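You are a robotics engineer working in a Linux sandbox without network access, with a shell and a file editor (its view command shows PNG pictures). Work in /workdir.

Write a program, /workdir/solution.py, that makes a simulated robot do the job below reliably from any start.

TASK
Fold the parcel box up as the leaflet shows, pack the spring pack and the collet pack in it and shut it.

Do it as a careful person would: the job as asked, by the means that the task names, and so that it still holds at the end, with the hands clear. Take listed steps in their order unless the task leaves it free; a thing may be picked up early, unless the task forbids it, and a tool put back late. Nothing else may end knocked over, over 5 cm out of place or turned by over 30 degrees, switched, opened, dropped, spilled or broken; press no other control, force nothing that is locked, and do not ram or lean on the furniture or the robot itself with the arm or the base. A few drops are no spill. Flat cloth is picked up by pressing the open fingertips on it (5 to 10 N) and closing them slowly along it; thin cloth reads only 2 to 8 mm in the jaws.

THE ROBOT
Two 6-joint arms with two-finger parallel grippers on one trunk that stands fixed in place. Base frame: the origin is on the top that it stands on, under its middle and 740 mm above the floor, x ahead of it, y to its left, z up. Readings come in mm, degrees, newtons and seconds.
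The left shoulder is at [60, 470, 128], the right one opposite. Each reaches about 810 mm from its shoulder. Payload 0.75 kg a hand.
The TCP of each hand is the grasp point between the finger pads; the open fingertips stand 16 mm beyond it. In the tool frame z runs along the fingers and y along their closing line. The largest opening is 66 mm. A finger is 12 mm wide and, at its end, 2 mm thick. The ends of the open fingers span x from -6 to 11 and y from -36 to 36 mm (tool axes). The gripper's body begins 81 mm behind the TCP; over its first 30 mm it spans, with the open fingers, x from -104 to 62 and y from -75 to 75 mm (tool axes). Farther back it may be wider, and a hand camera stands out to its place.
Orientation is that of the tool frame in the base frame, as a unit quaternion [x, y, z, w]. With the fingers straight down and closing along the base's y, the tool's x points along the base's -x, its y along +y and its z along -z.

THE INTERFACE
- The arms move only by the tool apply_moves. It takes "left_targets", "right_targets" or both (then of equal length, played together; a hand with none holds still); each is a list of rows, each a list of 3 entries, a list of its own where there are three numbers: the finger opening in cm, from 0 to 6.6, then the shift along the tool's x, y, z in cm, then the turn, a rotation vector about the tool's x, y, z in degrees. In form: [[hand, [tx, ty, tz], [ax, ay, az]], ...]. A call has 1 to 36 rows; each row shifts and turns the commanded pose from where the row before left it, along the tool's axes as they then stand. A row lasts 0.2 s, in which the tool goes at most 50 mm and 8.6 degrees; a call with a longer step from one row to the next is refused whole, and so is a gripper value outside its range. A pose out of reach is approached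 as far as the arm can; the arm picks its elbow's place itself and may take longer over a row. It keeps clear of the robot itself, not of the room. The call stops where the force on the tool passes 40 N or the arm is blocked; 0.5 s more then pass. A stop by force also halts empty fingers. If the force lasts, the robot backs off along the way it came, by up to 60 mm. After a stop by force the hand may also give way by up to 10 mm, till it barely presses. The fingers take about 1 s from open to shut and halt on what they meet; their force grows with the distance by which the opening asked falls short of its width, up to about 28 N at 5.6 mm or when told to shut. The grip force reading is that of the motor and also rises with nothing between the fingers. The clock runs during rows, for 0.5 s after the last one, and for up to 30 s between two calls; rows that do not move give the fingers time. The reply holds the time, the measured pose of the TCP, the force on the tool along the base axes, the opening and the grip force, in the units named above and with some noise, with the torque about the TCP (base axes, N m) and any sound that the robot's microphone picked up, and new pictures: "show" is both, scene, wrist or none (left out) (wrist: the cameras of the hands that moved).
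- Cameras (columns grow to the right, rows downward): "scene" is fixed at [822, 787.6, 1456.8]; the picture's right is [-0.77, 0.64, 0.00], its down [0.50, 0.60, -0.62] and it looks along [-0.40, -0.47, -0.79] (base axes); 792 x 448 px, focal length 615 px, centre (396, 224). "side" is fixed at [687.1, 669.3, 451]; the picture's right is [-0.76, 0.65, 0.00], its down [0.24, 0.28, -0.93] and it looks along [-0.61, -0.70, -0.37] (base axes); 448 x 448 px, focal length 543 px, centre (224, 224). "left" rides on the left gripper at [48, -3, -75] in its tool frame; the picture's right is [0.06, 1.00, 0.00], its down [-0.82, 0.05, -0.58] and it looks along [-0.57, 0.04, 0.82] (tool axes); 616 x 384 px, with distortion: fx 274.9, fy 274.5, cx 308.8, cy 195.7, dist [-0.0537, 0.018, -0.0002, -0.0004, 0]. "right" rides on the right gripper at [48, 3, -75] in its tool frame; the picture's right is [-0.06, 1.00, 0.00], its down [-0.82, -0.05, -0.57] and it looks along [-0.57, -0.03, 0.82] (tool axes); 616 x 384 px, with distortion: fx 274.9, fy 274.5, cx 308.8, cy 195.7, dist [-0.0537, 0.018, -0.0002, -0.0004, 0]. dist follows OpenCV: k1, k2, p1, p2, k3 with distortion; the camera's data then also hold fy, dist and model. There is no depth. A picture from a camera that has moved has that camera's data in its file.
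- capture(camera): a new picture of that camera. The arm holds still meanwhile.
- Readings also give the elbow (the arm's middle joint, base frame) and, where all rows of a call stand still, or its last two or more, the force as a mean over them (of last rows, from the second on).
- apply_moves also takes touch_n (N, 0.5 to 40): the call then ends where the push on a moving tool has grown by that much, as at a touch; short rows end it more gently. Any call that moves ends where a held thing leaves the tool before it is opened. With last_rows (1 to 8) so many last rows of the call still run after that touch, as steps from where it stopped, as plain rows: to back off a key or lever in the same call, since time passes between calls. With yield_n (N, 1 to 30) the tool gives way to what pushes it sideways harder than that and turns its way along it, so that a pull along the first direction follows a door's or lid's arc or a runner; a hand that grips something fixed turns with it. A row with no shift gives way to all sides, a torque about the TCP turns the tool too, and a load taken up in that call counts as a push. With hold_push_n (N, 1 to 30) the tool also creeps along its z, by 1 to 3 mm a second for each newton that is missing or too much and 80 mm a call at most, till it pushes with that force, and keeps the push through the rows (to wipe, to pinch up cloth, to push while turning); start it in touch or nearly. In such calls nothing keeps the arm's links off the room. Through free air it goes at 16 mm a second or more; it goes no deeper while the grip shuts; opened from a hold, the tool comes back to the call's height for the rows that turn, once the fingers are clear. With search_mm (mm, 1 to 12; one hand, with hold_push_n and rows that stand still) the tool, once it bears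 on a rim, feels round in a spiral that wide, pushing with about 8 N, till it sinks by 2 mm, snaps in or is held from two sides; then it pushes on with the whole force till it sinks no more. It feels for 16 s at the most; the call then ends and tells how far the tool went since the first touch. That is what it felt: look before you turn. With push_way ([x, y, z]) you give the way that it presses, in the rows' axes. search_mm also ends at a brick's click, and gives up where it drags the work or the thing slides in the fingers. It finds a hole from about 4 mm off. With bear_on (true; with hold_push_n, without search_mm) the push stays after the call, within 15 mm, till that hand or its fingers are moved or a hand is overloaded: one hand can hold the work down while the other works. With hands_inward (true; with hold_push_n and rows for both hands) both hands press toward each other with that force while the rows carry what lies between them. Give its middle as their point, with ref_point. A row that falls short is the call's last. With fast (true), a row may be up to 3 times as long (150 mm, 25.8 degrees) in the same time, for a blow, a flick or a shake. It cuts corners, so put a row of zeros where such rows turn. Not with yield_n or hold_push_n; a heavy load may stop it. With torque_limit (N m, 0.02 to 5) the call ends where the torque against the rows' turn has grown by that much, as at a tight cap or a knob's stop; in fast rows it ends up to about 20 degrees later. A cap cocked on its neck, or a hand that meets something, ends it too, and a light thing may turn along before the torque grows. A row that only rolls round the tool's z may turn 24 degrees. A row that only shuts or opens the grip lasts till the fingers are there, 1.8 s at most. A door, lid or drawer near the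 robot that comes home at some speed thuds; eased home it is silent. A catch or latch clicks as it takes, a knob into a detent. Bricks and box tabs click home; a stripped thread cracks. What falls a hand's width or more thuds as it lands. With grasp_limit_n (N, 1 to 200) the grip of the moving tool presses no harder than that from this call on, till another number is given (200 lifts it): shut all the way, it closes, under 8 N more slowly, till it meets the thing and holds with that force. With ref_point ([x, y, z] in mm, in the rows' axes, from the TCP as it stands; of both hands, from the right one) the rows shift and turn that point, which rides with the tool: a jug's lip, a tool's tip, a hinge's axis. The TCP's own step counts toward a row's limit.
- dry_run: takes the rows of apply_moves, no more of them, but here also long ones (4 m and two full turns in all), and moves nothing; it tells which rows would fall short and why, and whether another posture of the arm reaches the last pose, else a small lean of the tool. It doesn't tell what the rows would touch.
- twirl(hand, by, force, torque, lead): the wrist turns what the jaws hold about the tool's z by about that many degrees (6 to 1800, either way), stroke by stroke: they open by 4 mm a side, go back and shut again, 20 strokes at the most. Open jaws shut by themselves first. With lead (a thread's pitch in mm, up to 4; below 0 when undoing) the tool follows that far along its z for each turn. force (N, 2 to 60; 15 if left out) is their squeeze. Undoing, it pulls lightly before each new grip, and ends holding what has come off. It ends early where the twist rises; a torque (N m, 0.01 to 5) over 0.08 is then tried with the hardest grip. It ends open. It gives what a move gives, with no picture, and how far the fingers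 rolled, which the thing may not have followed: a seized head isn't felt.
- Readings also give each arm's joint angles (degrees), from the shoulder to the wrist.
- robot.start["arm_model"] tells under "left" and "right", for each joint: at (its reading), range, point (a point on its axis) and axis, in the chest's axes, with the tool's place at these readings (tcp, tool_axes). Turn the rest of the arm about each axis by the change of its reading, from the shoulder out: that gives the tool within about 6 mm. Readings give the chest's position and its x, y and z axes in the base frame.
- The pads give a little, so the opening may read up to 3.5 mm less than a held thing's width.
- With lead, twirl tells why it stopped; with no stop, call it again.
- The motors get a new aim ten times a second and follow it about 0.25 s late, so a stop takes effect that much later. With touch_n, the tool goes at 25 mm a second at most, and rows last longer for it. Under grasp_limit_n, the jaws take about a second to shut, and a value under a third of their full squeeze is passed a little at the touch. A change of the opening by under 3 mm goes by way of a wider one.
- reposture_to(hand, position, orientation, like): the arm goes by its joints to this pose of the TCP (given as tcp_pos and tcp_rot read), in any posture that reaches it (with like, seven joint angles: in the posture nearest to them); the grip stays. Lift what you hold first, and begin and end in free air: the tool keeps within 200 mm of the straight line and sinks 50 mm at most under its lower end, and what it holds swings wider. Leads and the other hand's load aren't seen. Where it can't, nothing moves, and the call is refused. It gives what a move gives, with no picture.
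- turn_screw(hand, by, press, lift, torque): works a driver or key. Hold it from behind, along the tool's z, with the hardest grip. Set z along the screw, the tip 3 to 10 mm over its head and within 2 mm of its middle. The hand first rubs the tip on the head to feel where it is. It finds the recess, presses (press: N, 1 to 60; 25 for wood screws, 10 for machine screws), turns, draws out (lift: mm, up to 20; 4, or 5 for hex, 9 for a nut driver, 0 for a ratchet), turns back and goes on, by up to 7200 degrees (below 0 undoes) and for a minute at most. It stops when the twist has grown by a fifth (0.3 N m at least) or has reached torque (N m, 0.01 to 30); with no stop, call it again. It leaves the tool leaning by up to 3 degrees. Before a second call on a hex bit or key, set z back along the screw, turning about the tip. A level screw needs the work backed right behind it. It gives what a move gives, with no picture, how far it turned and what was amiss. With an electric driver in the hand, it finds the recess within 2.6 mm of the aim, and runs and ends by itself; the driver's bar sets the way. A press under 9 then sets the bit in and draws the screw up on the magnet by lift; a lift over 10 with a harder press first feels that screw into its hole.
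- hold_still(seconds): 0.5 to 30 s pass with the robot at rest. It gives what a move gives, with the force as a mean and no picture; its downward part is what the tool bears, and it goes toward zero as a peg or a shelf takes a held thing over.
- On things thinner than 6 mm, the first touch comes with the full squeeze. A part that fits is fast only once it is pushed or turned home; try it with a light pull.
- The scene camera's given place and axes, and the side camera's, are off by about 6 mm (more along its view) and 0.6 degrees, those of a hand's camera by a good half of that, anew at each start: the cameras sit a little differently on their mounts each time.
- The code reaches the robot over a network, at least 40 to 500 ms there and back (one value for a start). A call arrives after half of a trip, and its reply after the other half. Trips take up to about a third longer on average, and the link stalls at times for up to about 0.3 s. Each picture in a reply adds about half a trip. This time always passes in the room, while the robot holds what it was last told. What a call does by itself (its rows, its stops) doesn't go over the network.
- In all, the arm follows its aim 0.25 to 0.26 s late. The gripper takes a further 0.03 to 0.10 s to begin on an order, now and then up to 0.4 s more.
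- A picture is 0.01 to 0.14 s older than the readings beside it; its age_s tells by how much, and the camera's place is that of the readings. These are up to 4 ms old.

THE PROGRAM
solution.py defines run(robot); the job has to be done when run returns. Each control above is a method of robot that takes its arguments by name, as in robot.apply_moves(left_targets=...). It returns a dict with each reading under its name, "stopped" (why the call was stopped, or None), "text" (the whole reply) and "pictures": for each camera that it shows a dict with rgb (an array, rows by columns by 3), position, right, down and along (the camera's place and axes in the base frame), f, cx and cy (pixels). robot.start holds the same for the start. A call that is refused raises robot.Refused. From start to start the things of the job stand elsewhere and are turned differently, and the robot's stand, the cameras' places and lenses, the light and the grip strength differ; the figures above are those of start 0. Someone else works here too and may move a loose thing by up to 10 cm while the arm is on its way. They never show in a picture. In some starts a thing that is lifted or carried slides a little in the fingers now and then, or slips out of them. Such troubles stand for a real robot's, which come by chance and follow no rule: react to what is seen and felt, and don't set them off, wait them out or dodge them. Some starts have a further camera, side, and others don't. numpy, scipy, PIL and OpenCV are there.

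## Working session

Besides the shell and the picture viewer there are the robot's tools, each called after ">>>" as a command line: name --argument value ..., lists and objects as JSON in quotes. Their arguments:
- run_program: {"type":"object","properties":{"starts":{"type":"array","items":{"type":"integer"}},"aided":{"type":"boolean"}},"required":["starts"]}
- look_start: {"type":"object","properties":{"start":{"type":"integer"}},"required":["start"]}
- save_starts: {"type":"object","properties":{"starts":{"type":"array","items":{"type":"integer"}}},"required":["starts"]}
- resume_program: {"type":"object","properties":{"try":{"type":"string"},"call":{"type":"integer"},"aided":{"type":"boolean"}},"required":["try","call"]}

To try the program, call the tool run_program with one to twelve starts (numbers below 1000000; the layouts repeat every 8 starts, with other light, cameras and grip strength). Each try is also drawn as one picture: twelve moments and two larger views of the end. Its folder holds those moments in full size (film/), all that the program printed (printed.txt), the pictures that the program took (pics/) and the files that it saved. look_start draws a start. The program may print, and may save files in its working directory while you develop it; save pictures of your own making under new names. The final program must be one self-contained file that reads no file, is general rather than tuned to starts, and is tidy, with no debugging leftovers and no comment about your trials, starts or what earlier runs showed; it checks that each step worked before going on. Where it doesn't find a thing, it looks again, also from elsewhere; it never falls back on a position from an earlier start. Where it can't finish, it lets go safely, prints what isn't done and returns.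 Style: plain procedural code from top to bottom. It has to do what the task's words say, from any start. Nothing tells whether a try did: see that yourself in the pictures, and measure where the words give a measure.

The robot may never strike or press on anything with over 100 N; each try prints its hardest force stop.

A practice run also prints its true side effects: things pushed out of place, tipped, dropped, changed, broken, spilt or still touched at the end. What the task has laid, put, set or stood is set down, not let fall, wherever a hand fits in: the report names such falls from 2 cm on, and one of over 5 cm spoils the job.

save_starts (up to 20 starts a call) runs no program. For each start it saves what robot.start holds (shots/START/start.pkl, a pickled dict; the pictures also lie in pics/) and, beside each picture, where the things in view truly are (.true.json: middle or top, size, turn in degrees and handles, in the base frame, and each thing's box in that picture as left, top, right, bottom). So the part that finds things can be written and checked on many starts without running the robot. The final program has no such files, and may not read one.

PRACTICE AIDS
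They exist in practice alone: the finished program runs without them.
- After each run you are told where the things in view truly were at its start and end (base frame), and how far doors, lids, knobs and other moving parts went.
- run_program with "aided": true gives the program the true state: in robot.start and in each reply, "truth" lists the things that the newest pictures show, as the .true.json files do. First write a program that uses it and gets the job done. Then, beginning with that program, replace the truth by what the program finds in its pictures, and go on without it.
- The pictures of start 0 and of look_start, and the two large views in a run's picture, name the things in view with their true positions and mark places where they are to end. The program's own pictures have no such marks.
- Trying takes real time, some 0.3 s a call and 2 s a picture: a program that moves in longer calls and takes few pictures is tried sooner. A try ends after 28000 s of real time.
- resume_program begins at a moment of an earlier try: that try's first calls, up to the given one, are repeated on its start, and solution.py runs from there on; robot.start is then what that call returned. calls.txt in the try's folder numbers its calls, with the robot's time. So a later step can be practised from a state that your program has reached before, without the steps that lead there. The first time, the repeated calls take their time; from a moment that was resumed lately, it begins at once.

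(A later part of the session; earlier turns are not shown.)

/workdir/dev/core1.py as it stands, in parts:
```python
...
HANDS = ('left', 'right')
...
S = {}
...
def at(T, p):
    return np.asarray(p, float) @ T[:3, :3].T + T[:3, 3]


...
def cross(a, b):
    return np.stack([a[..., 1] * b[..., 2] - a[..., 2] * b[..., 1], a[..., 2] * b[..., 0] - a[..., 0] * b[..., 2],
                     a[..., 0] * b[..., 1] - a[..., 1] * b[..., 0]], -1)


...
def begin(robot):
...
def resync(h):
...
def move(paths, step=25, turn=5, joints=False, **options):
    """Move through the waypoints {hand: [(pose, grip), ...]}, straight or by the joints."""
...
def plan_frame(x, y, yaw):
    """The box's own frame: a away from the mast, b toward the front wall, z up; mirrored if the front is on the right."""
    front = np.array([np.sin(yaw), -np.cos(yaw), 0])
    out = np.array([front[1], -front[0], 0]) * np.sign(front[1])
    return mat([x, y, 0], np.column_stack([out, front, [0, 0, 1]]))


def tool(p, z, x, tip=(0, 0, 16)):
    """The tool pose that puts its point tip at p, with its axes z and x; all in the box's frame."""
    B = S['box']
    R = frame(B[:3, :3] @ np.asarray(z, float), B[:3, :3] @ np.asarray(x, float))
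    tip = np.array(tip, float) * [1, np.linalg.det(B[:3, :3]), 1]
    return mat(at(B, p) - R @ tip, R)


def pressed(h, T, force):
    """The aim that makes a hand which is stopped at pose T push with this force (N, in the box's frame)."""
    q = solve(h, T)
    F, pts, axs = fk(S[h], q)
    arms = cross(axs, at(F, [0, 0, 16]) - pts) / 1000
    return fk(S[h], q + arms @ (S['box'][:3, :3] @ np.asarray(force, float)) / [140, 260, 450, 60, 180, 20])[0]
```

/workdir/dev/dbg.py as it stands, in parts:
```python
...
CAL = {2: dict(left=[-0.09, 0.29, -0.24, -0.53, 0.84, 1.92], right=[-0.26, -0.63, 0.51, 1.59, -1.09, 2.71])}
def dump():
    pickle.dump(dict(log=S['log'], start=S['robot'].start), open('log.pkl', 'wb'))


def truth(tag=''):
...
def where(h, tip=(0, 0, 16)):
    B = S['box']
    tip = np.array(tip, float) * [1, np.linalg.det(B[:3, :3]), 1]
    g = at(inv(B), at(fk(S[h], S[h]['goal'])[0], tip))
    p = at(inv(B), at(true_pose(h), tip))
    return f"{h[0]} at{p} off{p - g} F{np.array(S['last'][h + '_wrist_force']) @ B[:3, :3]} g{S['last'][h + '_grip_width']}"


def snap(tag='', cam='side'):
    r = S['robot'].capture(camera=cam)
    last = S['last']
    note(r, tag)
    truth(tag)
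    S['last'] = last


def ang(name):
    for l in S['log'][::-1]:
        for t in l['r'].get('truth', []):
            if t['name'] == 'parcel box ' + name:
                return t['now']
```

View /workdir/start0/pics/000_scene.png

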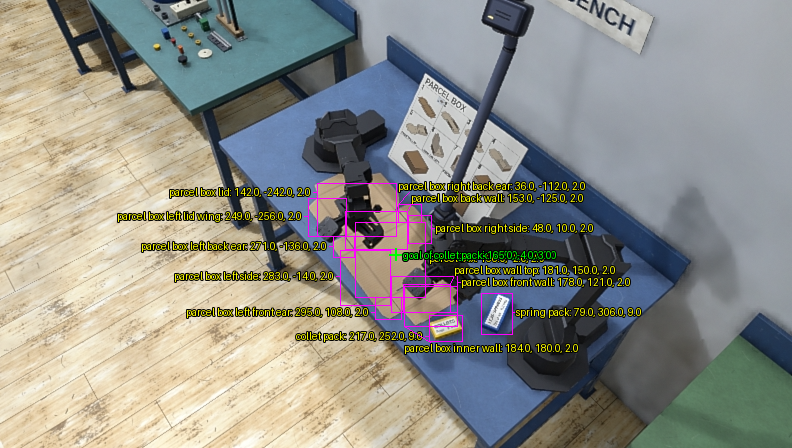

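```bash
cd /workdir; cat dev/util.py dev/film.py dev/fit0.py dev/fit1.py dev/fit3.py; ls runs/003_start7 runs/003_start7/pics | head -50; cat shots/0/pics/000_scene.true.json | head -c 3000
```

```text
import json,glob,pickle,numpy as np,cv2
from scipy.spatial.transform import Rotation as Rot
LAY={0:(165.8,-2.1,174.28),1:(254.9,-3.2,-166.56),2:(190.2,-6.1,176.66),3:(210.7,-2.1,172.78),4:(203.1,-35.6,-163.81),5:(211.7,13.8,-169.0),6:(201.3,37,-166.27),7:(157.6,6.7,-2.58)}
def boxT(s):
    x,y,a=LAY[s%8]; T=np.eye(4); T[:3,:3]=Rot.from_euler('z',a,degrees=True).as_matrix(); T[:2,3]=x,y; return T
def loadpic(f):
    d=json.load(open(f[:-4]+'.json')); d={k:(np.array(v) if isinstance(v,list) else v) for k,v in d.items()}
    d['rgb']=cv2.imread(f)[:,:,::-1].copy(); return d
def camT(d):
    T=np.eye(4); R=np.column_stack([d['right'],d['down'],d['along']]); u,_,v=np.linalg.svd(R); T[:3,:3]=u@v; T[:3,3]=d['position']; return T
def proj(d,T,P):
    q=(np.asarray(P,float)-T[:3,3])@T[:3,:3]; x=q[...,0]/q[...,2]; y=q[...,1]/q[...,2]
    if 'dist' in d:
        k1,k2,p1,p2,k3=d['dist']; r=x*x+y*y; s=1+r*(k1+r*(k2+r*k3))
        x,y=x*s+2*p1*x*y+p2*(r+2*x*x),y*s+p1*(r+2*y*y)+2*p2*x*y
    return np.stack([d['cx']+d['f']*x,d['cy']+d.get('fy',d['f'])*y],-1)
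def rectify(d,T,x0,x1,y0,y1,s=2,z=3):
    X,Y=np.meshgrid(np.arange(x0,x1,1/s),np.arange(y1,y0,-1/s))
    uv=proj(d,T,np.stack([X,Y,X*0+z],-1)).astype(np.float32)
    return cv2.remap(d['rgb'][:,:,::-1].copy(),uv[...,0],uv[...,1],cv2.INTER_CUBIC)
import sys,pickle,numpy as np,cv2,glob
# usage: film.py run cam[,cam] first last step cols scale
run=sorted(glob.glob(f'runs/*{sys.argv[1]}*'))[-1] if sys.argv[1]!='last' else sorted(glob.glob('runs/*'))[-1]
L=pickle.load(open(run+'/log.pkl','rb'))['log']
cams=sys.argv[2].split(','); a,b,st,cols=[int(x) for x in sys.argv[3:7]]; sc=float(sys.argv[7]) if len(sys.argv)>7 else 1
ims=[]
for i,l in enumerate(L):
    if not a<=i+1<=b: continue
    for c in cams:
        d=(l['r'].get('pictures') or {}).get(c)
        if d is None: continue
        im=d['rgb'][:,:,::-1].copy()
        if c in('left','right'): im=im[::-1,::-1].copy()
        else:
            q=(np.array([215,0,45])-d['position']); q=np.array([q@d['right'],q@d['down'],q@d['along']]); u=d['cx']+d['f']*q[0]/q[2]; v=d['cy']+d['f']*q[1]/q[2]
            k=1.45*q[2]/d['f']; im=cv2.warpAffine(im,np.array([[k,0,308-k*u],[0,k,192-k*v]]),(616,384),flags=cv2.INTER_CUBIC)
        im=cv2.resize(im,None,fx=sc,fy=sc,interpolation=cv2.INTER_AREA)
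        cv2.putText(im,f"{i+1} {l['tag']}",(3,14),0,.5,(0,0,255),2); ims.append(im)
ims=ims[::st]
while len(ims)%cols: ims.append(ims[0]*0)
cv2.imwrite('m.png',np.vstack([np.hstack(ims[i:i+cols]) for i in range(0,len(ims),cols)])); print(run,len(ims))
import sys; sys.path.insert(0,'dev')
from util import *
from core0 import *
from scipy.ndimage import map_coordinates, gaussian_filter
half=[(0,-208.5),(32,-208.5),(32,-211.5),(68,-211.5),(68,-208.5),(88,-208.5),(88,-152),(94.5,-152),(132,-152),(142.5,-133),(142.5,-93),(145,-93),(145,93),(142.5,93),(142.5,133),(132,152),(94.5,152),(87,153),(103,161),(118,180),(128.5,205),(128.5,308),(87,325),(87,332.6),(82,332.6),(70,376.6),(0,376.6)]
def samples(half,step=5):
    P=[];N=[]
    for a,b in zip(half,half[1:]):
        a=np.array(a,float);b=np.array(b,float);L=np.linalg.norm(b-a)
        if L<12: continue
        for s in np.linspace(3,L-3,int(L/step)):
            p=a+(b-a)*s/L;n=np.array([(b-a)[1],-(b-a)[0]])/L
            P+=[[p[0],p[1],3],[-p[0],p[1],3]];N+=[[n[0],n[1],0],[-n[0],n[1],0]]
    return np.array(P),np.array(N)
def fit(d,T,P,N,sched=(40,30,20,14,10,6,4,3,3)):
    rgb=d['rgb'].astype(np.float32)
    F=gaussian_filter(rgb[...,0]-.5*rgb[...,2],.7); blue=gaussian_filter((rgb[...,2]-rgb[...,0])/(rgb.sum(2)+30),.7)
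    T0=T.copy()
    for w in sched:
        q=(P-T[:3,3])@T[:3,:3]
        ok=(q[:,2]>40)&(np.hypot(q[:,0],q[:,1])<1.6*q[:,2])
        p=P[ok];n=N[ok]
        uv=proj(d,T,p); t=proj(d,T,p+np.cross(n,[0,0,1]))-uv; t/=np.linalg.norm(t,axis=1)[:,None]
        nn=np.stack([t[:,1],-t[:,0]],1); nn*=np.sign(((proj(d,T,p+n)-uv)*nn).sum(1))[:,None]
        s=np.arange(-w-6,w+6.1,.5)
        xy=uv[:,None]+s[None,:,None]*nn[:,None]
        f=map_coordinates(F,[xy[...,1],xy[...,0]],order=1,cval=np.nan); b=map_coordinates(blue,[xy[...,1],xy[...,0]],order=1,cval=np.nan)
        g=np.nan_to_num((f[:,11:-13]-f[:,13:-11])*(np.maximum(b[:,24:],b[:,18:-6])>0.03)*(b[:,6:-18]<-.08))
        k=np.clip(g.argmax(1),1,g.shape[1]-2); i=np.arange(len(k)); good=g[i,k]>8
        den=g[i,k-1]-2*g[i,k]+g[i,k+1]
        off=s[12:-12][k]+np.clip(.25*(g[i,k-1]-g[i,k+1])/np.where(den<-1e-6,den,-1e6),-.5,.5)
        tg=(uv+off[:,None]*nn)[good]; nn=nn[good]; p=p[good]
        if len(p)<10: return T,0,9,None
        for it in range(4):
            def res(x): return ((proj(d,T@mat(x[:3],rotm(x[3:])),p)-tg)*nn).sum(1)
            r=res(np.zeros(6)); h=np.array([.1]*3+[1e-3]*3)
            J=np.stack([(res(np.eye(6)[j]*h[j])-r)/h[j] for j in range(6)],1)
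            W=1/(1+(r/(w/4))**2)/(w/4)**2
            D=inv(T0)@T; x0=np.r_[D[:3,3],rotv(D[:3,:3])]; pr=1/np.array([8,8,8,.06,.06,.06])**2
            H=J.T@(J*W[:,None])+np.diag(pr)
            x=-np.linalg.solve(H,J.T@(W*r)+pr*x0)
            T=T@mat(x[:3],rotm(x[3:]))
    return T,int((np.abs(r)<1.5).sum()),np.median(np.abs(r)),np.sqrt(np.diag(np.linalg.inv(H)))
if __name__=='__main__':
    L=pickle.load(open('runs/004_start2/log.pkl','rb'))
    log=[l for l in L['log'] if l['r'].get('pictures')]
    B=boxT(2); P,N=samples(half)
    acc=[];out=[]
    for l in log:
        d=l['r']['pictures'][l['h']]; T0=inv(B)@camT(d)
        T,n,m,sd=fit(d,T0,P,N); D=inv(T0)@T
        if n>60 and m<1 and sd[:3].max()<1.2:
            im=rectify(d,T,-160,160,-225,390,2.5).astype(np.float32)
            X,Y=np.meshgrid(np.arange(-160,160,.4),np.arange(390,-225,-.4)); q=(np.stack([X,Y,X*0],-1)-T[:3,3])@T[:3,:3]
            w=(cv2.erode((im.sum(2)>130).astype(np.uint8)|1-cv2.morphologyEx((im.sum(2)<130).astype(np.uint8),cv2.MORPH_OPEN,np.ones((21,21))),np.ones((15,15))))*(q[...,2]>50)*(T[2,3]/np.linalg.norm(q,axis=2)**2*200)**5*(np.hypot(q[...,0],q[...,1])<1.5*q[...,2])
            if not acc: acc=[im*w[...,None],w]
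            else: acc[0]+=im*w[...,None];acc[1]+=w
        out.append((l['h'],n,round(m,2),D[:3,3].round(1),np.degrees(rotv(D[:3,:3])).round(1)))
    for o in out[::3]: print(*o)
    im=(acc[0]/(acc[1][...,None]+1e-12)).clip(0,255).astype(np.uint8)
    cv2.imwrite('blank_avg.png',im)
import sys; sys.path.insert(0,'dev')
from fit0 import *
from scipy.optimize import least_squares
half=[(0,-208.8),(33,-208.8),(35,-211.7),(66,-211.7),(68,-208.8),(86.8,-208.8),(88.8,-152),(94.5,-152),(132.8,-152),(142.5,-133),(142.5,-93),(145,-93),(145,93),(142.5,93),(142.5,133),(132.8,152),(94.5,152),(88,155),(100,158),(116,176),(131,204),(131,308),(88,325),(87,332.6),(81,332.6),(68.5,376.6),(0,376.6)]
def edges(half):
    E=[(a,b) for a,b in zip(half,half[1:]) if a!=(94.5,152) and a!=(88.8,-152)]
    E+=[((88.8,-160),(88.8,-150))][:0]
    return E
def samples2(E,step=4):
    P=[];N=[];I=[];U=[]
    for i,(a,b) in enumerate(E):
        a=np.array(a,float);b=np.array(b,float);L=np.linalg.norm(b-a)
        if L<12: continue
        for s in np.linspace(3,L-3,int(L/step)):
            p=a+(b-a)*s/L;n=np.array([(b-a)[1],-(b-a)[0]])/L
            P+=[[p[0],p[1],3],[-p[0],p[1],3]];N+=[[n[0],n[1],0],[-n[0],n[1],0]];I+=[i,i];U+=[s/L]*2
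    return np.array(P),np.array(N),np.array(I),np.array(U)
def measure(d,T,P,N,w=4):
    rgb=d['rgb'].astype(np.float32)
    F=gaussian_filter(rgb[...,0]-.5*rgb[...,2],.6); V=rgb.sum(2)
    dark=cv2.dilate(cv2.morphologyEx((V<130).astype(np.uint8),cv2.MORPH_OPEN,np.ones((9,9))),np.ones((15,15)))
    q=(P-T[:3,3])@T[:3,:3]
    idx=np.where((q[:,2]>40)&(np.hypot(q[:,0],q[:,1])<1.6*q[:,2]))[0]
    p=P[idx];n=N[idx]
    uv=proj(d,T,p); t=proj(d,T,p+np.cross(n,[0,0,1]))-uv; t/=np.linalg.norm(t,axis=1)[:,None]
    nn=np.stack([t[:,1],-t[:,0]],1); nn*=np.sign(((proj(d,T,p+n)-uv)*nn).sum(1))[:,None]
    s=np.arange(-w,w+.1,.5); xy=uv[:,None]+s[None,:,None]*nn[:,None]
    f=map_coordinates(F,[xy[...,1],xy[...,0]],order=1,cval=np.nan)
    g=np.nan_to_num(f[:,:-2]-f[:,2:]); k=np.clip(g.argmax(1),1,g.shape[1]-2); i=np.arange(len(k))
    den=g[i,k-1]-2*g[i,k]+g[i,k+1]
    off=s[1:-1][k]+np.clip(.25*(g[i,k-1]-g[i,k+1])/np.where(den<-1e-6,den,-1e6),-.5,.5)
    good=(g[i,k]>14)&(map_coordinates(dark,[uv[:,1],uv[:,0]],order=0,cval=1)==0)
    return idx[good],(uv+off[:,None]*nn)[good],nn[good]
E=edges(half)+[((94.5,-95),(94.5,-150)),((94.5,150),(94.5,95)),((91.5,-148),(91.5,-98)),((91.5,98),(91.5,148)),((33,-87),(69,-87)),((69,-92),(33,-92))]
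P,N,I,U=samples2(E)
def views(run,start):
    L=pickle.load(open(run+'/log.pkl','rb'))
    B=boxT(start); P0,N0=samples(half); V=[]
    prev={h:read_q(L['start'],h) for h in HANDS}
    for l in L['log']:
        h=l['h']; q=read_q(l['r'],h); dq=q-prev[h]; prev[h]=q
        if not l['r'].get('pictures'): continue
        d=l['r']['pictures'][h]; T0=inv(B)@camT(d)
        T,n,m,sd=fit(d,T0,P0,N0)
        if n>40 and m<1: V.append(dict(h=h,d=d,T=T,T0=T0,q=q,dq=dq,tcp=inv(B)@read_pose(l['r'],h),cmd=inv(B)@l['cmd'][h]))
    return V,L['start'],B
if __name__=='__main__':
    V,start,B=views('runs/004_start2',2)
    nE=len(E); e=np.zeros((nE,2))
    for rep in range(4):
        Pc=P+N*(e[I,0]*(1-U)+e[I,1]*U)[:,None]
        H=np.eye(2*nE)/1.5**2; g=e.ravel()/1.5**2; st=[]
        for v in V:
            idx,tg,nn=measure(v['d'],v['T'],Pc,N,4 if rep<2 else 2.5)
            def res(x,p): return ((proj(v['d'],v['T']@mat(x[:3],rotm(x[3:])),p)-tg)*nn).sum(1)
            z=np.zeros(6); r=res(z,Pc[idx]); h=np.array([.1]*3+[1e-3]*3)
            J=np.stack([(res(np.eye(6)[j]*h[j],Pc[idx])-r)/h[j] for j in range(6)],1)
            dn=(res(z,Pc[idx]+.1*N[idx])-r)/.1; K=np.zeros((len(idx),2*nE)); K[np.arange(len(idx)),2*I[idx]]=dn*(1-U[idx]); K[np.arange(len(idx)),2*I[idx]+1]=dn*U[idx]
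            W=1/(1+(r/.6)**2)/.5**2
            A=J.T@(J*W[:,None])+np.diag(1/np.array([10,10,10,.1,.1,.1])**2); C=J.T@(K*W[:,None]); Ai=np.linalg.inv(A)
            H+=K.T@(K*W[:,None])-C.T@Ai@C; g+=K.T@(W*r)-C.T@Ai@(J.T@(W*r)); st.append((Ai,C,J.T@(W*r))); v['H']=A; v['rms']=np.median(np.abs(r))
        de=-np.linalg.solve(H,g); e+=de.reshape(-1,2)
        for v,(Ai,C,b) in zip(V,st):
            x=-Ai@(b+C@de); v['T']=v['T']@mat(x[:3],rotm(x[3:]))
        print(np.median([v['rms'] for v in V]))
    for i,(a,b) in enumerate(E):
        a=np.array(a,float);b=np.array(b,float);n=np.array([(b-a)[1],-(b-a)[0]])/np.linalg.norm(b-a)
        if i in I: print((a+n*e[i,0]).round(1),(b+n*e[i,1]).round(1))
    for v in V: v.pop('d')
    pickle.dump((V,start,B),open('cal2.pkl','wb'))
import sys; sys.path.insert(0,'dev')
from util import *
from core0 import *
from scipy.optimize import least_squares
np.set_printoptions(suppress=True,linewidth=200,precision=2)
V,start,B=pickle.load(open('cal2.pkl','rb'))
def torques(A,q):
    F,pts,axs=fk(A,q)
    ms=[(1,.8,(pts[1]*.3+pts[2]*.7)),(2,.35,(pts[2]*.5+pts[3]*.5)),(3,.4,(pts[3]*.4+pts[4]*.6)),(4,.12,(pts[4]*.4+pts[5]*.6)),(5,.65,(F@[-15,0,-95,1])[:3])]
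    return np.array([sum(axs[j]@np.cross(c-pts[j],[0,0,-9.81*m]) for k,m,c in ms if k>=j)/1000 for j in range(6)])
for h in HANDS:
    A=arm_table(start,h); W=[v for v in V if v['h']==h]
    for v in W: v['tau']=torques(A,v['q']); v['F']=fk(A,v['q'])[0]; v['L']=np.linalg.cholesky(np.linalg.inv(np.linalg.inv(v['H'])+np.diag(np.array([.2,.2,.2,1e-3,1e-3,1e-3])**2))).T
    for name,mask in (('off',[1]*6+[0]*24),('off+mount',[1]*12+[0]*18),('+grav',[1]*18+[0]*12),('+dir',[1]*24+[0]*6),('+signtau',[1]*18+[0]*6+[1]*6)):
        mask=np.array(mask)
        def res(x,raw=False):
            x=x*mask; out=[]
            for v in W:
                dq=np.radians(x[:6]+x[12:18]*v['tau']+x[18:24]*np.sign(v['dq'])+x[24:30]*np.tanh(v['tau']/.03))
                tcp=fk(A,v['q']+dq)[0]@inv(v['F'])@B@v['tcp']; M=inv(v['tcp'])@v['T0']
                C=inv(B)@tcp@M@mat(x[6:9],rotm(np.radians(x[9:12])))
                D=inv(v['T'])@C; e=np.r_[D[:3,3],rotv(D[:3,:3])]
                out.append(e if raw else v['L']@e)
            return np.array(out) if raw else np.r_[np.concatenate(out),x[:6]/2,x[6:9]/3,x[9:12]/.4,x[12:]/2]
        r=least_squares(res,np.zeros(30),loss='soft_l1'); e=res(r.x,True)
        print(h,name,round(r.cost),'mad',np.median(np.abs(e[:,:3]),0),np.degrees(np.median(np.abs(e[:,3:]),0)));print('    ',*[r.x[i:i+6] for i in range(0,30,6) if mask[i]])
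    print('tau',np.mean([v['tau'] for v in W],0),np.std([v['tau'] for v in W],0))
for i in (0,1,2,3,8):
    s=pickle.load(open(f'shots/{i}/start.pkl','rb'))
    for h in HANDS:
        d=s['pictures'][h]; M=inv(read_pose(s,h))@camT(d)
        print(i,h,M[:3,3],np.degrees(rotv(M[:3,:3])),d['f'],d['cx'],d['cy'],d['rgb'].shape)
runs/003_start7:
calls.txt
film
film.png
pics
printed.txt
solution.py

runs/003_start7/pics:
000_left.json
000_left.png
000_right.json
000_right.png
000_scene.json
000_scene.png
000_side.json
000_side.png
001_right.json
001_right.png
002_left.json
002_left.png
003_left.json
003_left.png
005_left.json
005_left.png
006_left.json
006_left.png
007_left.json
007_left.png
008_left.json
008_left.png
010_left.json
010_left.png
011_left.json
011_left.png
013_left.json
013_left.png
014_left.json
014_left.png
015_left.json
015_left.png
017_left.json
017_left.png
{"time_s": 0.0, "things": [{"name": "parcel box", "centre": [166.0, -2.0, 2.0], "size": [183.0, 193.0, 3.0], "yaw": 174.0, "tilt": 0, "foot_top_z": [0.0, 3.0], "box": [355, 222, 425, 297]}, {"name": "spring pack", "centre": [79.0, 306.0, 9.0], "size": [110.0, 45.0, 18.0], "yaw": -155.0, "tilt": 0, "foot_top_z": [0.0, 18.0], "box": [481, 293, 512, 334]}, {"name": "parcel box inside", "top": [165.0, -4.0, 3.0], "size": [156.0, 156.0], "yaw": 174.0}, {"name": "collet pack", "centre": [217.0, 252.0, 9.0], "size": [75.0, 45.0, 18.0], "yaw": 161.0, "tilt": 0, "foot_top_z": [0.0, 18.0], "box": [429, 315, 462, 341]}, {"name": "parcel box left side", "centre": [283.0, -14.0, 2.0], "moves": "turns", "axis": [-0.1, -1.0, 0.0], "pivot": [257.0, -11.0, 2.0], "now": 0.0, "shut_open": [90.0, 0.0], "box": [340, 250, 390, 305]}, {"name": "parcel box left front ear", "centre": [295.0, 108.0, 2.0], "handles": [[287.0, 132.0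, 2.0]], "moves": "turns", "axis": [1.0, -0.1, 0.0], "pivot": [293.0, 79.0, 2.0], "now": -0.0, "shut_open": [90.0, 0.0], "box": [375, 297, 401, 319]}, {"name": "parcel box left back ear", "centre": [271.0, -136.0, 2.0], "handles": [[258.0, -157.0, 2.0]], "moves": "turns", "axis": [-1.0, 0.1, 0.0], "pivot": [275.0, -107.0, 2.0], "now": 0.0, "shut_open": [90.0, 0.0], "box": [333, 236, 354, 257]}, {"name": "parcel box front wall", "centre": [178.0, 121.0, 2.0], "moves": "turns", "axis": [1.0, -0.1, 0.0], "pivot": [175.0, 94.0, 2.0], "now": -0.0, "shut_open": [90.0, 0.0], "box": [391, 276, 457, 312]}, {"name": "parcel box wall top", "centre": [181.0, 150.0, 2.0], "moves": "turns", "axis": [1.0, -0.1, 0.0], "pivot": [181.0, 147.0, 2.0], "now": -0.0, "shut_open": [90.0, 0.0], "box": [403, 284, 450, 312]}, {"name": "parcel box back wall", "centre": [153.0, -125.0, 2.0], "moves": "turns", "axis": [-1.0, 0.1, 0.0], "pivot": [156.0, -98.0, 2.0], "now": -0.0, "shut_open": [90.0, 0.0], "box": [345, 211, 407, 249]}, {"name": "parcel box inner wall", "centre": [184.0, 180.0, 2.0], "handles": [[186.0, 198.0, 2.0]], "moves": "turns", "axis": [1.0, -0.1, 0.0], "pivot": [181.0, 153.0, 2.0], "now": -0.0, "shut_open": [90.0, 0.0], "box": [404, 286, 457, 326]}, {"name": "parcel box right side", "centre": [48.0, 10.0, 2.0], "moves": "turns", "axis": [0.1, 1.0, 0.0], "pivot": [75.0, 7.0, 2.0], "now": 0.0, "shut_open": [90.0, 0.0], "box": [408, 215, 431, 243]}, {"name": "parcel box left lid wing", "centre": [249.0, -256.0, 2.0], "handles": [[263.0, -270.0, 2.0]], "moves": "turns", "axis": [-0.1, -1.0, 0.0], "pivot": [228.0, -251.0, 2.0], "now": 0.0, "shut_open": [90.0, 0.0], "box": [308, 198, 346, 236]}, {"name": "parcel box right front ear", "centre": [60.0, 132.0, 2.0], "handles": [[67.0, 154.0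, 2.0]], "moves": "turns", "axis": [1.0, -0.1, 0.0], "pivot": [57.0, 102.0, 2.0], "now": -0.0, "shut_open": [90.0, 0.0]}, {"name": "parcel box right back ear", "centre": [36.0, -112.0, 2.0], "handles": [[38.0, -135.0, 2.0]], "moves": "turns", "axis": [-1.0, 0.1, 0.0], "pivot": [
```

```bash
cd /workdir; ls pics runs/003_start7/pics/*.png | head -80; python3 -c "
import cv2
im=cv2.imread('blank_avg.png');print(im.shape)
cv2.imwrite('m2.png',cv2.resize(cv2.rotate(im,cv2.ROTATE_90_CLOCKWISE),None,fx=.8,fy=.8,interpolation=cv2.INTER_AREA))"
```

```text
runs/003_start7/pics/000_left.png
runs/003_start7/pics/000_right.png
runs/003_start7/pics/000_scene.png
runs/003_start7/pics/000_side.png
runs/003_start7/pics/001_right.png
runs/003_start7/pics/002_left.png
runs/003_start7/pics/003_left.png
runs/003_start7/pics/005_left.png
runs/003_start7/pics/006_left.png
runs/003_start7/pics/007_left.png
runs/003_start7/pics/008_left.png
runs/003_start7/pics/010_left.png
runs/003_start7/pics/011_left.png
runs/003_start7/pics/013_left.png
runs/003_start7/pics/014_left.png
runs/003_start7/pics/015_left.png
runs/003_start7/pics/017_left.png

pics:
(1538, 800, 3)
```

View /workdir/m2.png

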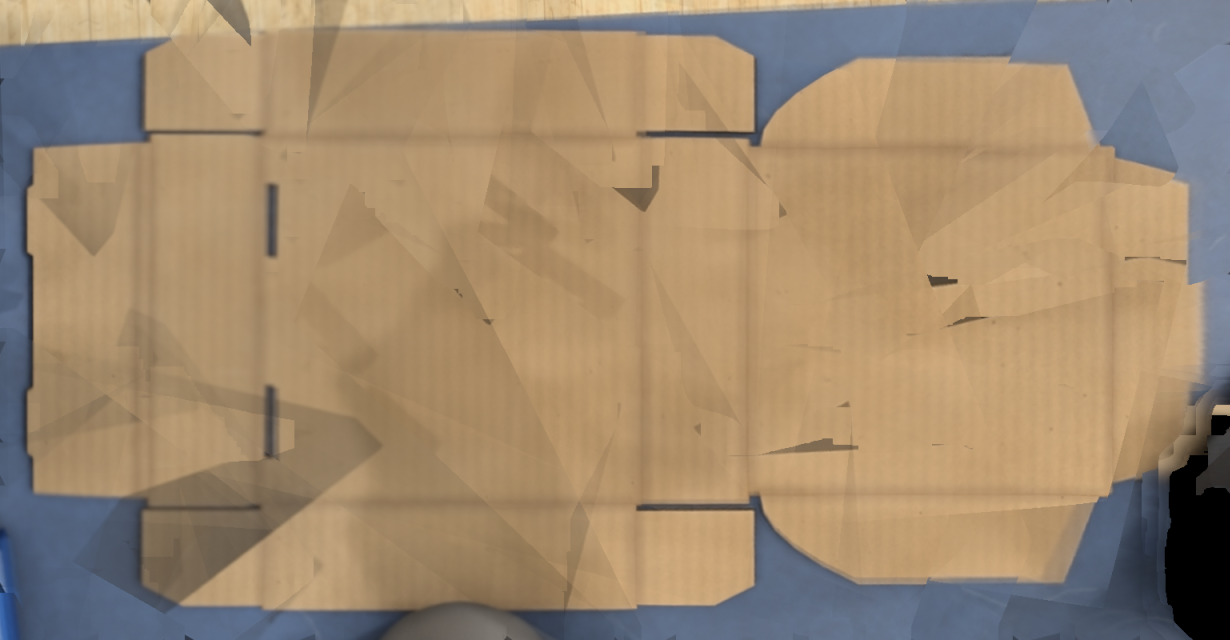

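View /workdir/runs/003_start7/film.png

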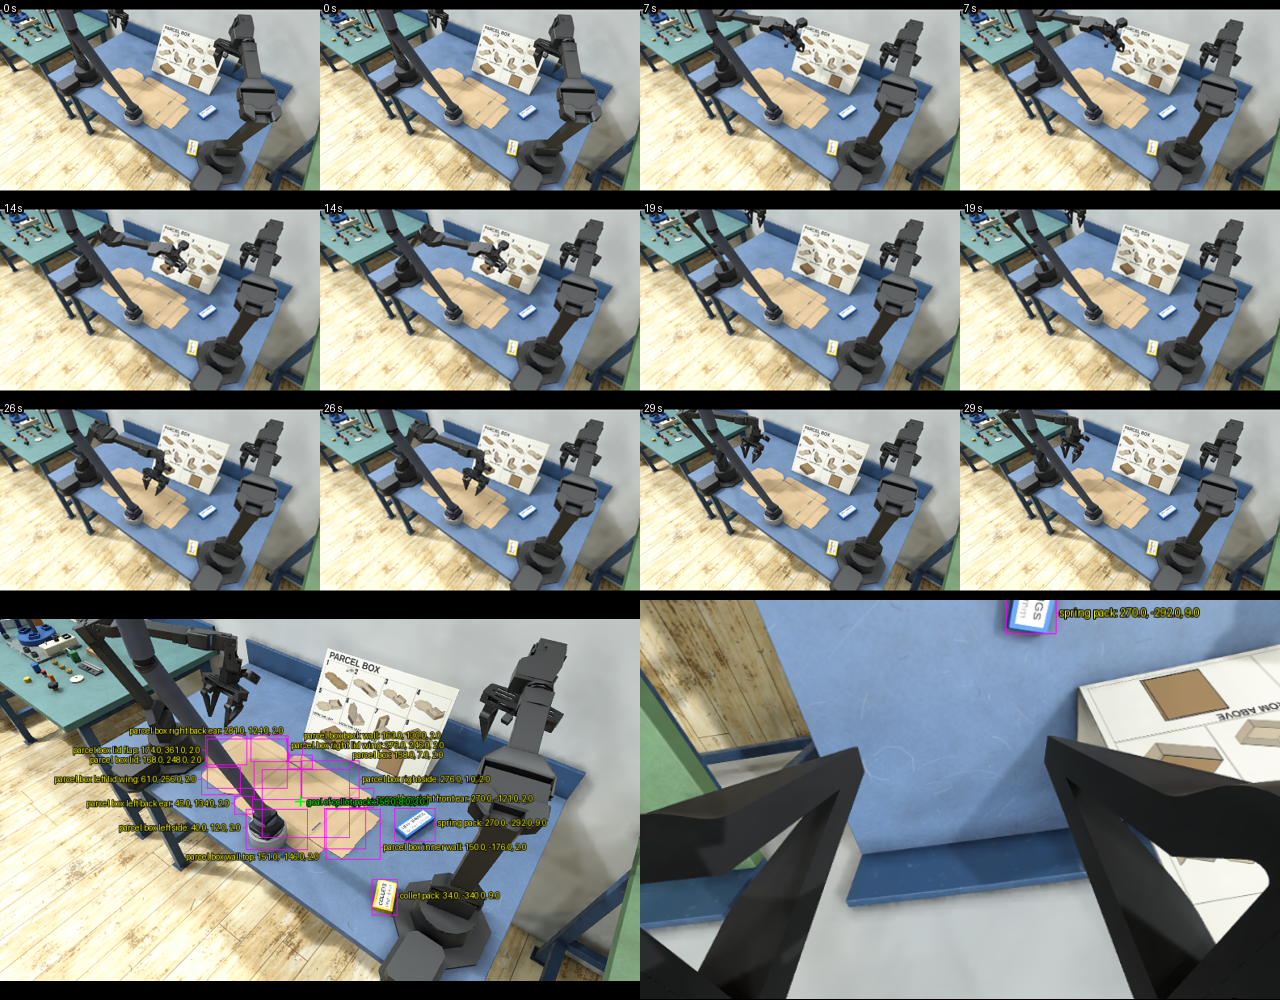

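```bash
cd /workdir
python3 - <<'E'
import re
s=open('dev/core1.py').read()
s=s.replace("def pressed(h, T, force):","def pressed(h, T, force, tip=(0, 0, 16)):").replace("arms = cross(axs, at(F, [0, 0, 16]) - pts) / 1000","arms = cross(axs, at(F, np.array(tip) * [1, np.linalg.det(S['box'][:3, :3]), 1]) - pts) / 1000")
open('dev/core1.py','w').write(s)
E
cat > dev/exp3.py <<'E'


def run(robot):
    begin(robot)
    for h in HANDS:
        S[h]['off'] = np.radians(CAL[2][h]); resync(h)
    S['box'] = plan_frame(190.2, -6.1, np.radians(176.66))
    F, K = 'left', 'right'
    try:
        xa, r = 15, 44.7
        def pose(eps, g, z=3, fz=0):
            e = np.radians(eps)
            T = tool([87 - xa, -255, z], [np.sin(e), 0, -np.cos(e)], [0, -1, 0], (3, g / 2, 16))
            return pressed(K, T, [0, 0, -fz], (3, g / 2, 16)) if fz else T
        def width(eps):
            e = np.radians(eps)
            return xa * np.cos(e) + np.sqrt(r * r - (xa * np.sin(e)) ** 2)
        move({K: [(pose(-3, 66, 60), 66)], F: [(tool([60, 20, 90], [.1, -.8, -1], [0, 1, 0]), 66)]}, joints=True, free=HANDS)
        move({K: [(pose(-3, 66, 12), 66)]}, free=[K])
        move({K: [(pose(-3, 66), 66), (pose(-3, 66, fz=12), 66)]}, step=4, show='wrist')
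        print(where(K, (3, 33, 16)), where(K, (3, -33, 16)))
        move({K: [(pose(-3, 60, fz=20), 0)]}, rest=5, grasp_limit_n=12, show='wrist')
        print(where(K, (3, 30, 16))); truth()
        for e in (3, 10, 20, 30, 40, 46):
            move({K: [(pose(e, width(e), fz=22), 0)]}, turn=2)
            print(e, round(width(e)), where(K, (3, width(e) / 2, 16)), S['last']['right_finger_force']); snap(str(e), 'left')
        move({K: [(pose(46, 66, fz=5), 66), (pose(30, 66, 40), 66)]}, turn=3)
        snap('off', 'left')
    finally:
        dump()
E
cat dev/core1.py dev/dbg.py dev/exp3.py > solution.py
```

```text
(no output)
```

>>> run_program --starts '[2]' --aided true

```text
start 2: the program ran to its end; ended at 24 s after 18 calls; force stops 0; side effects: none; picture: runs/013_start2/film.png
truly, at the start (base frame, mm): parcel box middle [190.0, -6.0, 2.0], turned 177.0 degrees; spring pack middle [42.0, 240.0, 9.0], turned -176.0 degrees; parcel box inside top [190.0, -8.0, 3.0], turned 177.0 degrees; collet pack middle [198.0, 307.0, 9.0], turned -153.0 degrees; parcel box left lid wing middle [284.0, -257.0, 2.0], turned to 0.0 degrees (shut 90.0, open 0.0); parcel box lid flap middle [170.0, -360.0, 2.0], turned to 0.0 degrees (shut 90.0, open 0.0); parcel box inner wall middle [201.0, 176.0, 2.0], turned to -0.0 degrees (shut 90.0, open 0.0); parcel box lid middle [176.0, -247.0, 2.0], turned to 0.0 degrees (shut 90.0, open 0.0); parcel box wall top middle [199.0, 147.0, 2.0], turned to -0.0 degrees (shut 90.0, open 0.0); parcel box left front ear middle [315.0, 110.0, 2.0], turned to -0.0 degrees (shut 90.0, open 0.0); parcel box front wall middle [197.0, 117.0, 2.0], turned to -0.0 degrees (shut 90.0, open 0.0); parcel box left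 back ear middle [301.0, -135.0, 2.0], turned to 0.0 degrees (shut 90.0, open 0.0); parcel box right front ear middle [79.0, 123.0, 2.0], turned to -0.0 degrees (shut 90.0, open 0.0); parcel box right lid wing middle [68.0, -244.0, 2.0], turned to 0.0 degrees (shut 90.0, open 0.0)
truly, at the end (base frame, mm): parcel box middle [191.0, -8.0, 2.0], turned 176.0 degrees; spring pack middle [42.0, 240.0, 9.0], turned -176.0 degrees; parcel box inside top [191.0, -9.0, 3.0], turned 176.0 degrees; collet pack middle [198.0, 307.0, 9.0], turned -153.0 degrees; parcel box left lid wing middle [283.0, -258.0, 4.0], turned to 8.1 degrees (shut 90.0, open 0.0); parcel box lid middle [176.0, -248.0, 2.0], turned to 0.0 degrees (shut 90.0, open 0.0); parcel box left side middle [309.0, -15.0, 2.0], turned to 0.1 degrees (shut 90.0, open 0.0); parcel box front wall middle [198.0, 116.0, 2.0], turned to 0.0 degrees (shut 90.0, open 0.0); parcel box left front ear middle [316.0, 108.0, 2.0], turned to 0.0 degrees (shut 90.0, open 0.0); parcel box left back ear middle [301.0, -137.0, 2.0], turned to 0.0 degrees (shut 90.0, open 0.0); parcel box lid flap middle [169.0, -362.0, 2.0], turned to 0.1 degrees (shut 90.0, open 0.0); parcel box wall top middle [200.0, 145.0, 2.0], turned to -0.0 degrees (shut 90.0, open 0.0); parcel box back wall middle [183.0, -131.0, 2.0], turned to -0.0 degrees (shut 90.0, open 0.0); parcel box inner wall middle [202.0, 175.0, 2.0], turned to -0.0 degrees (shut 90.0, open 0.0); parcel box right side middle [73.0, 0.0, 2.0], turned to 0.0 degrees (shut 90.0, open 0.0); parcel box right lid wing middle [68.0, -245.0, 2.0], turned to 0.0 degrees (shut 90.0, open 0.0)
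truly, parts that move: parcel box left lid wing turns from 90 (shut) to 0 (open) degrees: 0 at the start, 0 to 16.9 on the way, 8.1 at the end; parcel box lid flap turns from 90 (shut) to 0 (open) degrees: 0 at the start, 0 to 0.1 on the way, 0.1 at the end; parcel box inner wall turns from 90 (shut) to 0 (open) degrees: -0 at the start, -0 to -0 on the way, -0 at the end; parcel box lid turns from 90 (shut) to 0 (open) degrees: 0 at the start, 0 to 0.1 on the way, 0 at the end; parcel box wall top turns from 90 (shut) to 0 (open) degrees: -0 at the start, -0 to -0 on the way, -0 at the end; parcel box left front ear turns from 90 (shut) to 0 (open) degrees: -0 at the start, -0 to -0 on the way, 0 at the end; parcel box front wall turns from 90 (shut) to 0 (open) degrees: -0 at the start, -0 to -0 on the way, 0 at the end; parcel box left back ear turns from 90 (shut) to 0 (open) degrees: 0 at the start, 0 to 0 on the way, 0 at the end
r at[  72.9 -254.5    4.1] off[2.7 3.4 5.7] F[-3.8  1.1 27. ] g64.5 r at[ 138.8 -254.2    1. ] off[2.8 3.5 6.6] F[-3.8  1.1 27. ] g64.5
r at[  76.9 -254.6    3.5] off[8.  5.2 8.1] F[ 2.7  3.7 31.3] g58.8
[4]  box[191.0, -6.0, 2.0] y177.0 t0
3 60 r at[  76.4 -255.     3.4] off[8.6 5.6 8.9] F[ 7.2  5.7 11.5] g57.1 11.5
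[6] 3 box[191.0, -6.0, 2.0] y177.0 t0 llwi=8.3
10 59 r at[  75.4 -255.4    3.4] off[8.4 5.5 9.1] F[ 8.8  6.5 12.4] g56.4 9.8
[8] 10 box[191.0, -6.0, 2.0] y177.0 t0 llwi=16.9
20 59 r at[  70.3 -257.8    0.3] off[3.7 3.6 6.4] F[2.4 2.5 3.6] g36.3 0.1
[10] 20 box[191.0, -7.0, 2.0] y176.0 t0 llwi=8.1
30 57 r at[  69.4 -261.6   -3.4] off[2.9 0.1 2.9] F[1.8 0.8 0.8] g0.1 0.0
[12] 30 box[191.0, -8.0, 2.0] y176.0 t0 llwi=8.1
40 55 r at[  68.1 -262.4   -7.3] off[ 1.4 -0.5 -0.8] F[ 0.4 -0.8  2.1] g0.1 0.2
[14] 40 box[191.0, -8.0, 2.0] y176.0 t0 llwi=8.1
46 54 r at[  68.8 -262.4   -6.2] off[ 1.8 -0.4  0.2] F[0.8 0.7 3.1] g0.1 0.1
[16] 46 box[191.0, -8.0, 2.0] y176.0 t0 llwi=8.1
[18] off box[191.0, -8.0, 2.0] y176.0 t0 llwi=8.1
```

```bash
cd /workdir; python3 dev/film.py last left,right 1 18 1 3 .7
```

```text
runs/013_start2 9
```

View /workdir/m.png

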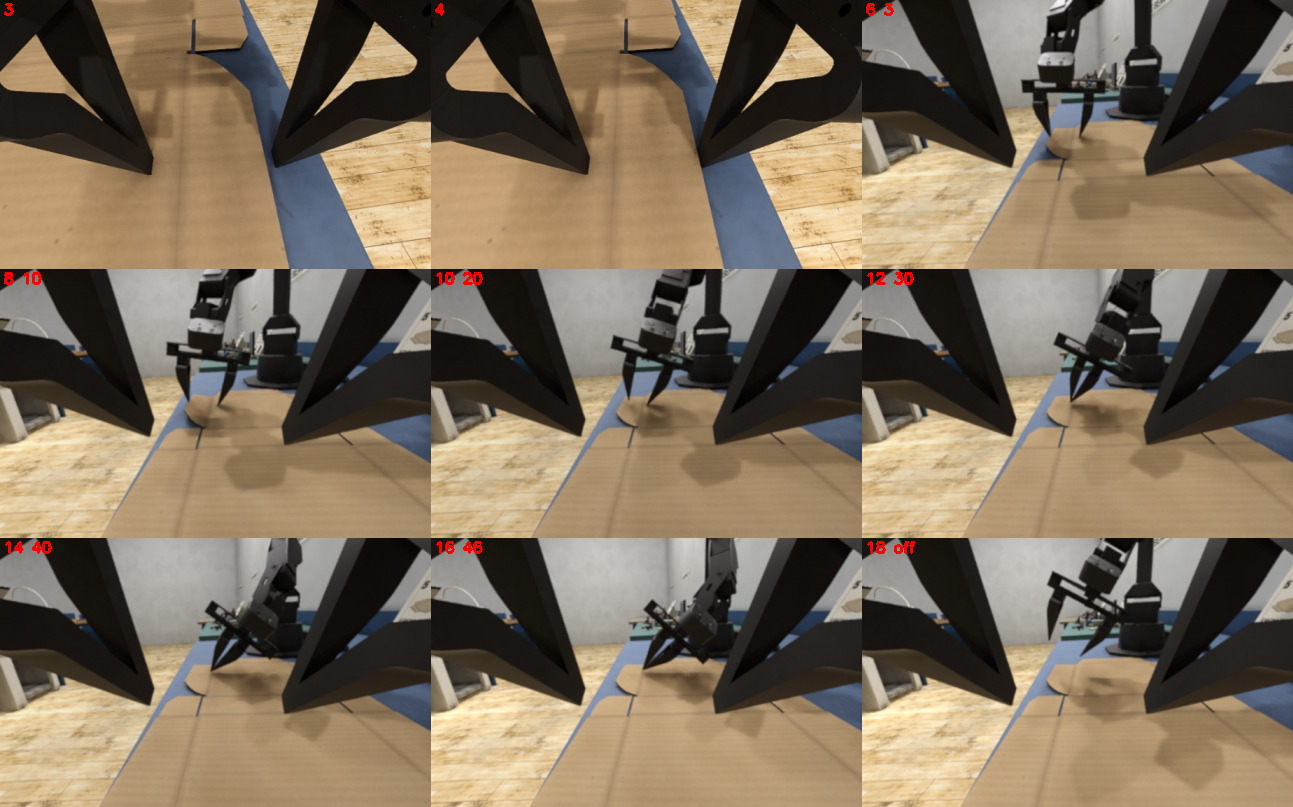

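```bash
cd /workdir; cat > dev/exp3.py <<'E'


def run(robot):
    begin(robot)
    for h in HANDS:
        S[h]['off'] = np.radians(CAL[2][h]); resync(h)
    S['box'] = plan_frame(190.2, -6.1, np.radians(176.66))
    F, K = 'left', 'right'
    try:
        xa, r = 17, 44.7
        def pose(eps, g, z=3, fz=0):
            e = np.radians(eps)
            T = tool([87 - xa, -255, z], [np.sin(e), 0, -np.cos(e)], [0, -1, 0], (3, g / 2, 16))
            return pressed(K, T, [0, 0, -fz], (3, g / 2, 16)) if fz else T
        def width(eps, h):
            e = np.radians(eps)
            return xa * np.cos(e) + np.sqrt(r * r - (xa * np.sin(e) + h) ** 2) - 2
        move({K: [(pose(-3, 66, 60), 66)], F: [(tool([60, 20, 90], [.1, -.8, -1], [0, 1, 0]), 66)]}, joints=True, free=HANDS)
        th = 0
        for tops in ((11,), (10, 20, 30, 38, 45), (15, 30, 40)):
            h = r * np.sin(np.radians(th))
            move({K: [(pose(-3, 66, 30), 66), (pose(-3, 66, 10), 66)]}, free=[K])
            move({K: [(pose(-3, 66), 66), (pose(-3, 66, fz=12), 66)]}, step=4)
            move({K: [(pose(-3, width(0, h), fz=26), 0)]}, rest=5, grasp_limit_n=14)
            print(where(K, (3, S['last']['right_grip_width'] / 2, 16)))
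            for e in tops:
                move({K: [(pose(e, width(e, h), fz=32), 0)]}, turn=2)
                print(e, round(width(e, h)), where(K, (3, S['last']['right_grip_width'] / 2, 16)), S['last']['right_finger_force']); snap(str(e), 'left')
                if S['last']['right_finger_force'] < 3: break
            move({K: [(pose(e, 66, fz=5), 66), (pose(e, 66, 15), 66)]}, turn=3)
            snap('off', 'left')
            th = ang('left lid wing')
    finally:
        dump()
E
cat dev/core1.py dev/dbg.py dev/exp3.py > solution.py
```

```text
(no output)
```

>>> run_program --starts '[2]' --aided true

```text
start 2: the program ran to its end; ended at 45 s after 34 calls; force stops 0; side effects: none; picture: runs/014_start2/film.png
truly, at the start (base frame, mm): parcel box middle [190.0, -6.0, 2.0], turned 177.0 degrees; spring pack middle [42.0, 240.0, 9.0], turned -176.0 degrees; parcel box inside top [190.0, -8.0, 3.0], turned 177.0 degrees; collet pack middle [198.0, 307.0, 9.0], turned -153.0 degrees; parcel box left lid wing middle [284.0, -257.0, 2.0], turned to 0.0 degrees (shut 90.0, open 0.0); parcel box lid flap middle [170.0, -360.0, 2.0], turned to 0.0 degrees (shut 90.0, open 0.0); parcel box inner wall middle [201.0, 176.0, 2.0], turned to -0.0 degrees (shut 90.0, open 0.0); parcel box lid middle [176.0, -247.0, 2.0], turned to 0.0 degrees (shut 90.0, open 0.0); parcel box wall top middle [199.0, 147.0, 2.0], turned to -0.0 degrees (shut 90.0, open 0.0); parcel box left front ear middle [315.0, 110.0, 2.0], turned to -0.0 degrees (shut 90.0, open 0.0); parcel box front wall middle [197.0, 117.0, 2.0], turned to -0.0 degrees (shut 90.0, open 0.0); parcel box left back ear middle [301.0, -135.0, 2.0], turned to 0.0 degrees (shut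 90.0, open 0.0); parcel box right front ear middle [79.0, 123.0, 2.0], turned to -0.0 degrees (shut 90.0, open 0.0); parcel box right lid wing middle [68.0, -244.0, 2.0], turned to 0.0 degrees (shut 90.0, open 0.0)
truly, at the end (base frame, mm): parcel box middle [178.0, -4.0, 2.0], turned 175.0 degrees; spring pack middle [42.0, 240.0, 9.0], turned -176.0 degrees; parcel box inside top [178.0, -6.0, 3.0], turned 175.0 degrees; collet pack middle [198.0, 307.0, 9.0], turned -153.0 degrees; parcel box left lid wing middle [264.0, -257.0, 11.0], turned to 26.4 degrees (shut 90.0, open 0.0); parcel box left side middle [296.0, -14.0, 2.0], turned to 0.1 degrees (shut 90.0, open 0.0); parcel box lid middle [159.0, -245.0, 2.0], turned to 0.0 degrees (shut 90.0, open 0.0); parcel box left back ear middle [286.0, -136.0, 2.0], turned to 0.0 degrees (shut 90.0, open 0.0); parcel box left front ear middle [306.0, 108.0, 2.0], turned to 0.0 degrees (shut 90.0, open 0.0); parcel box front wall middle [188.0, 119.0, 2.0], turned to 0.0 degrees (shut 90.0, open 0.0); parcel box lid flap middle [150.0, -358.0, 2.0], turned to 0.3 degrees (shut 90.0, open 0.0); parcel box wall top middle [190.0, 148.0, 2.0], turned to 0.0 degrees (shut 90.0, open 0.0); parcel box back wall middle [168.0, -127.0, 2.0], turned to -0.0 degrees (shut 90.0, open 0.0); parcel box inner wall middle [193.0, 178.0, 2.0], turned to 0.0 degrees (shut 90.0, open 0.0); parcel box right side middle [60.0, 5.0, 2.0], turned to -0.0 degrees (shut 90.0, open 0.0); parcel box right lid wing middle [51.0, -240.0, 2.0], turned to 0.2 degrees (shut 90.0, open 0.0)
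truly, parts that move: parcel box left lid wing turns from 90 (shut) to 0 (open) degrees: 0 at the start, 0 to 58.8 on the way, 26.4 at the end; parcel box lid flap turns from 90 (shut) to 0 (open) degrees: 0 at the start, 0 to 0.3 on the way, 0.3 at the end; parcel box inner wall turns from 90 (shut) to 0 (open) degrees: -0 at the start, -0 to -0 on the way, 0 at the end; parcel box lid turns from 90 (shut) to 0 (open) degrees: 0 at the start, 0 to 0.1 on the way, 0 at the end; parcel box wall top turns from 90 (shut) to 0 (open) degrees: -0 at the start, -0 to -0 on the way, 0 at the end; parcel box left front ear turns from 90 (shut) to 0 (open) degrees: -0 at the start, -0 to -0 on the way, 0 at the end; parcel box front wall turns from 90 (shut) to 0 (open) degrees: -0 at the start, -0 to -0 on the way, 0 at the end; parcel box left back ear turns from 90 (shut) to 0 (open) degrees: 0 at the start, 0 to 0 on the way, 0 at the end
r at[  74.9 -255.6    3.4] off[ 9.1  5.7 10.2] F[ 6.2  3.3 36.4] g60.0
11 59 r at[  75.1 -256.1    3.8] off[12.2  7.6 13.3] F[11.1  4.2 18.7] g58.9 13.6
[6] 11 box[191.0, -6.0, 2.0] y177.0 t0 llwi=18.8
[8] off box[190.0, -6.0, 2.0] y177.0 t0 llwi=3.1
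r at[  75.2 -255.8    3.4] off[ 8.9  5.6 10.2] F[ 4.9 -0.3 33.1] g58.9
10 59 r at[  74.8 -256.1    3.8] off[11.4  7.6 13.1] F[11.1  4.5 19.8] g57.9 11.9
[13] 10 box[191.0, -6.0, 2.0] y177.0 t0 llwi=20.4
20 58 r at[  75.8 -256.5    4. ] off[11.8  7.9 13.4] F[ 8.6  6.4 16.9] g54.0 10.2
[15] 20 box[189.0, -6.0, 2.0] y177.0 t0 llwi=32.7
30 56 r at[  76.5 -258.1    4.6] off[ 7.7  6.7 11.3] F[ 6.5  4.4 18. ] g40.9 13.8
[17] 30 box[183.0, -5.0, 2.0] y175.0 t0 llwi=34.0
38 54 r at[  76.5 -258.3    4.7] off[ 8.9  6.8 11.3] F[ 5.5 -1.4 24.8] g40.9 13.7
[19] 38 box[183.0, -5.0, 2.0] y175.0 t0 llwi=41.9
45 52 r at[  76.  -258.8    4.7] off[ 9.1  6.4 11.3] F[ 7.5  0.3 23.6] g40.9 13.2
[21] 45 box[183.0, -5.0, 2.0] y175.0 t0 llwi=48.8
[23] off box[180.0, -4.0, 2.0] y175.0 t0 llwi=20.3
r at[  75.1 -255.2    3.5] off[ 7.3  6.2 10.4] F[ 2.2  0.9 38.1] g53.2
15 54 r at[  75.5 -255.5    3.8] off[ 6.4  8.6 12. ] F[ 2.3  3.2 23. ] g40.6 14.2
[28] 15 box[181.0, -5.0, 2.0] y176.0 t0 lfl=0.3 llwi=33.4
30 50 r at[  74.3 -256.4    3.7] off[ 7.7  8.5 11.6] F[ 6.7  5.  15.9] g40.4 13.0
[30] 30 box[181.0, -5.0, 2.0] y176.0 t0 lfl=0.3 llwi=48.4
40 47 r at[  73.9 -257.     4.2] off[ 8.6  8.1 12.5] F[ 6.4  4.9 26.9] g39.9 11.5
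[32] 40 box[180.0, -5.0, 2.0] y175.0 t0 lfl=0.3 llwi=58.8
[34] off box[178.0, -4.0, 2.0] y175.0 t0 lfl=0.3 llwi=26.4
```

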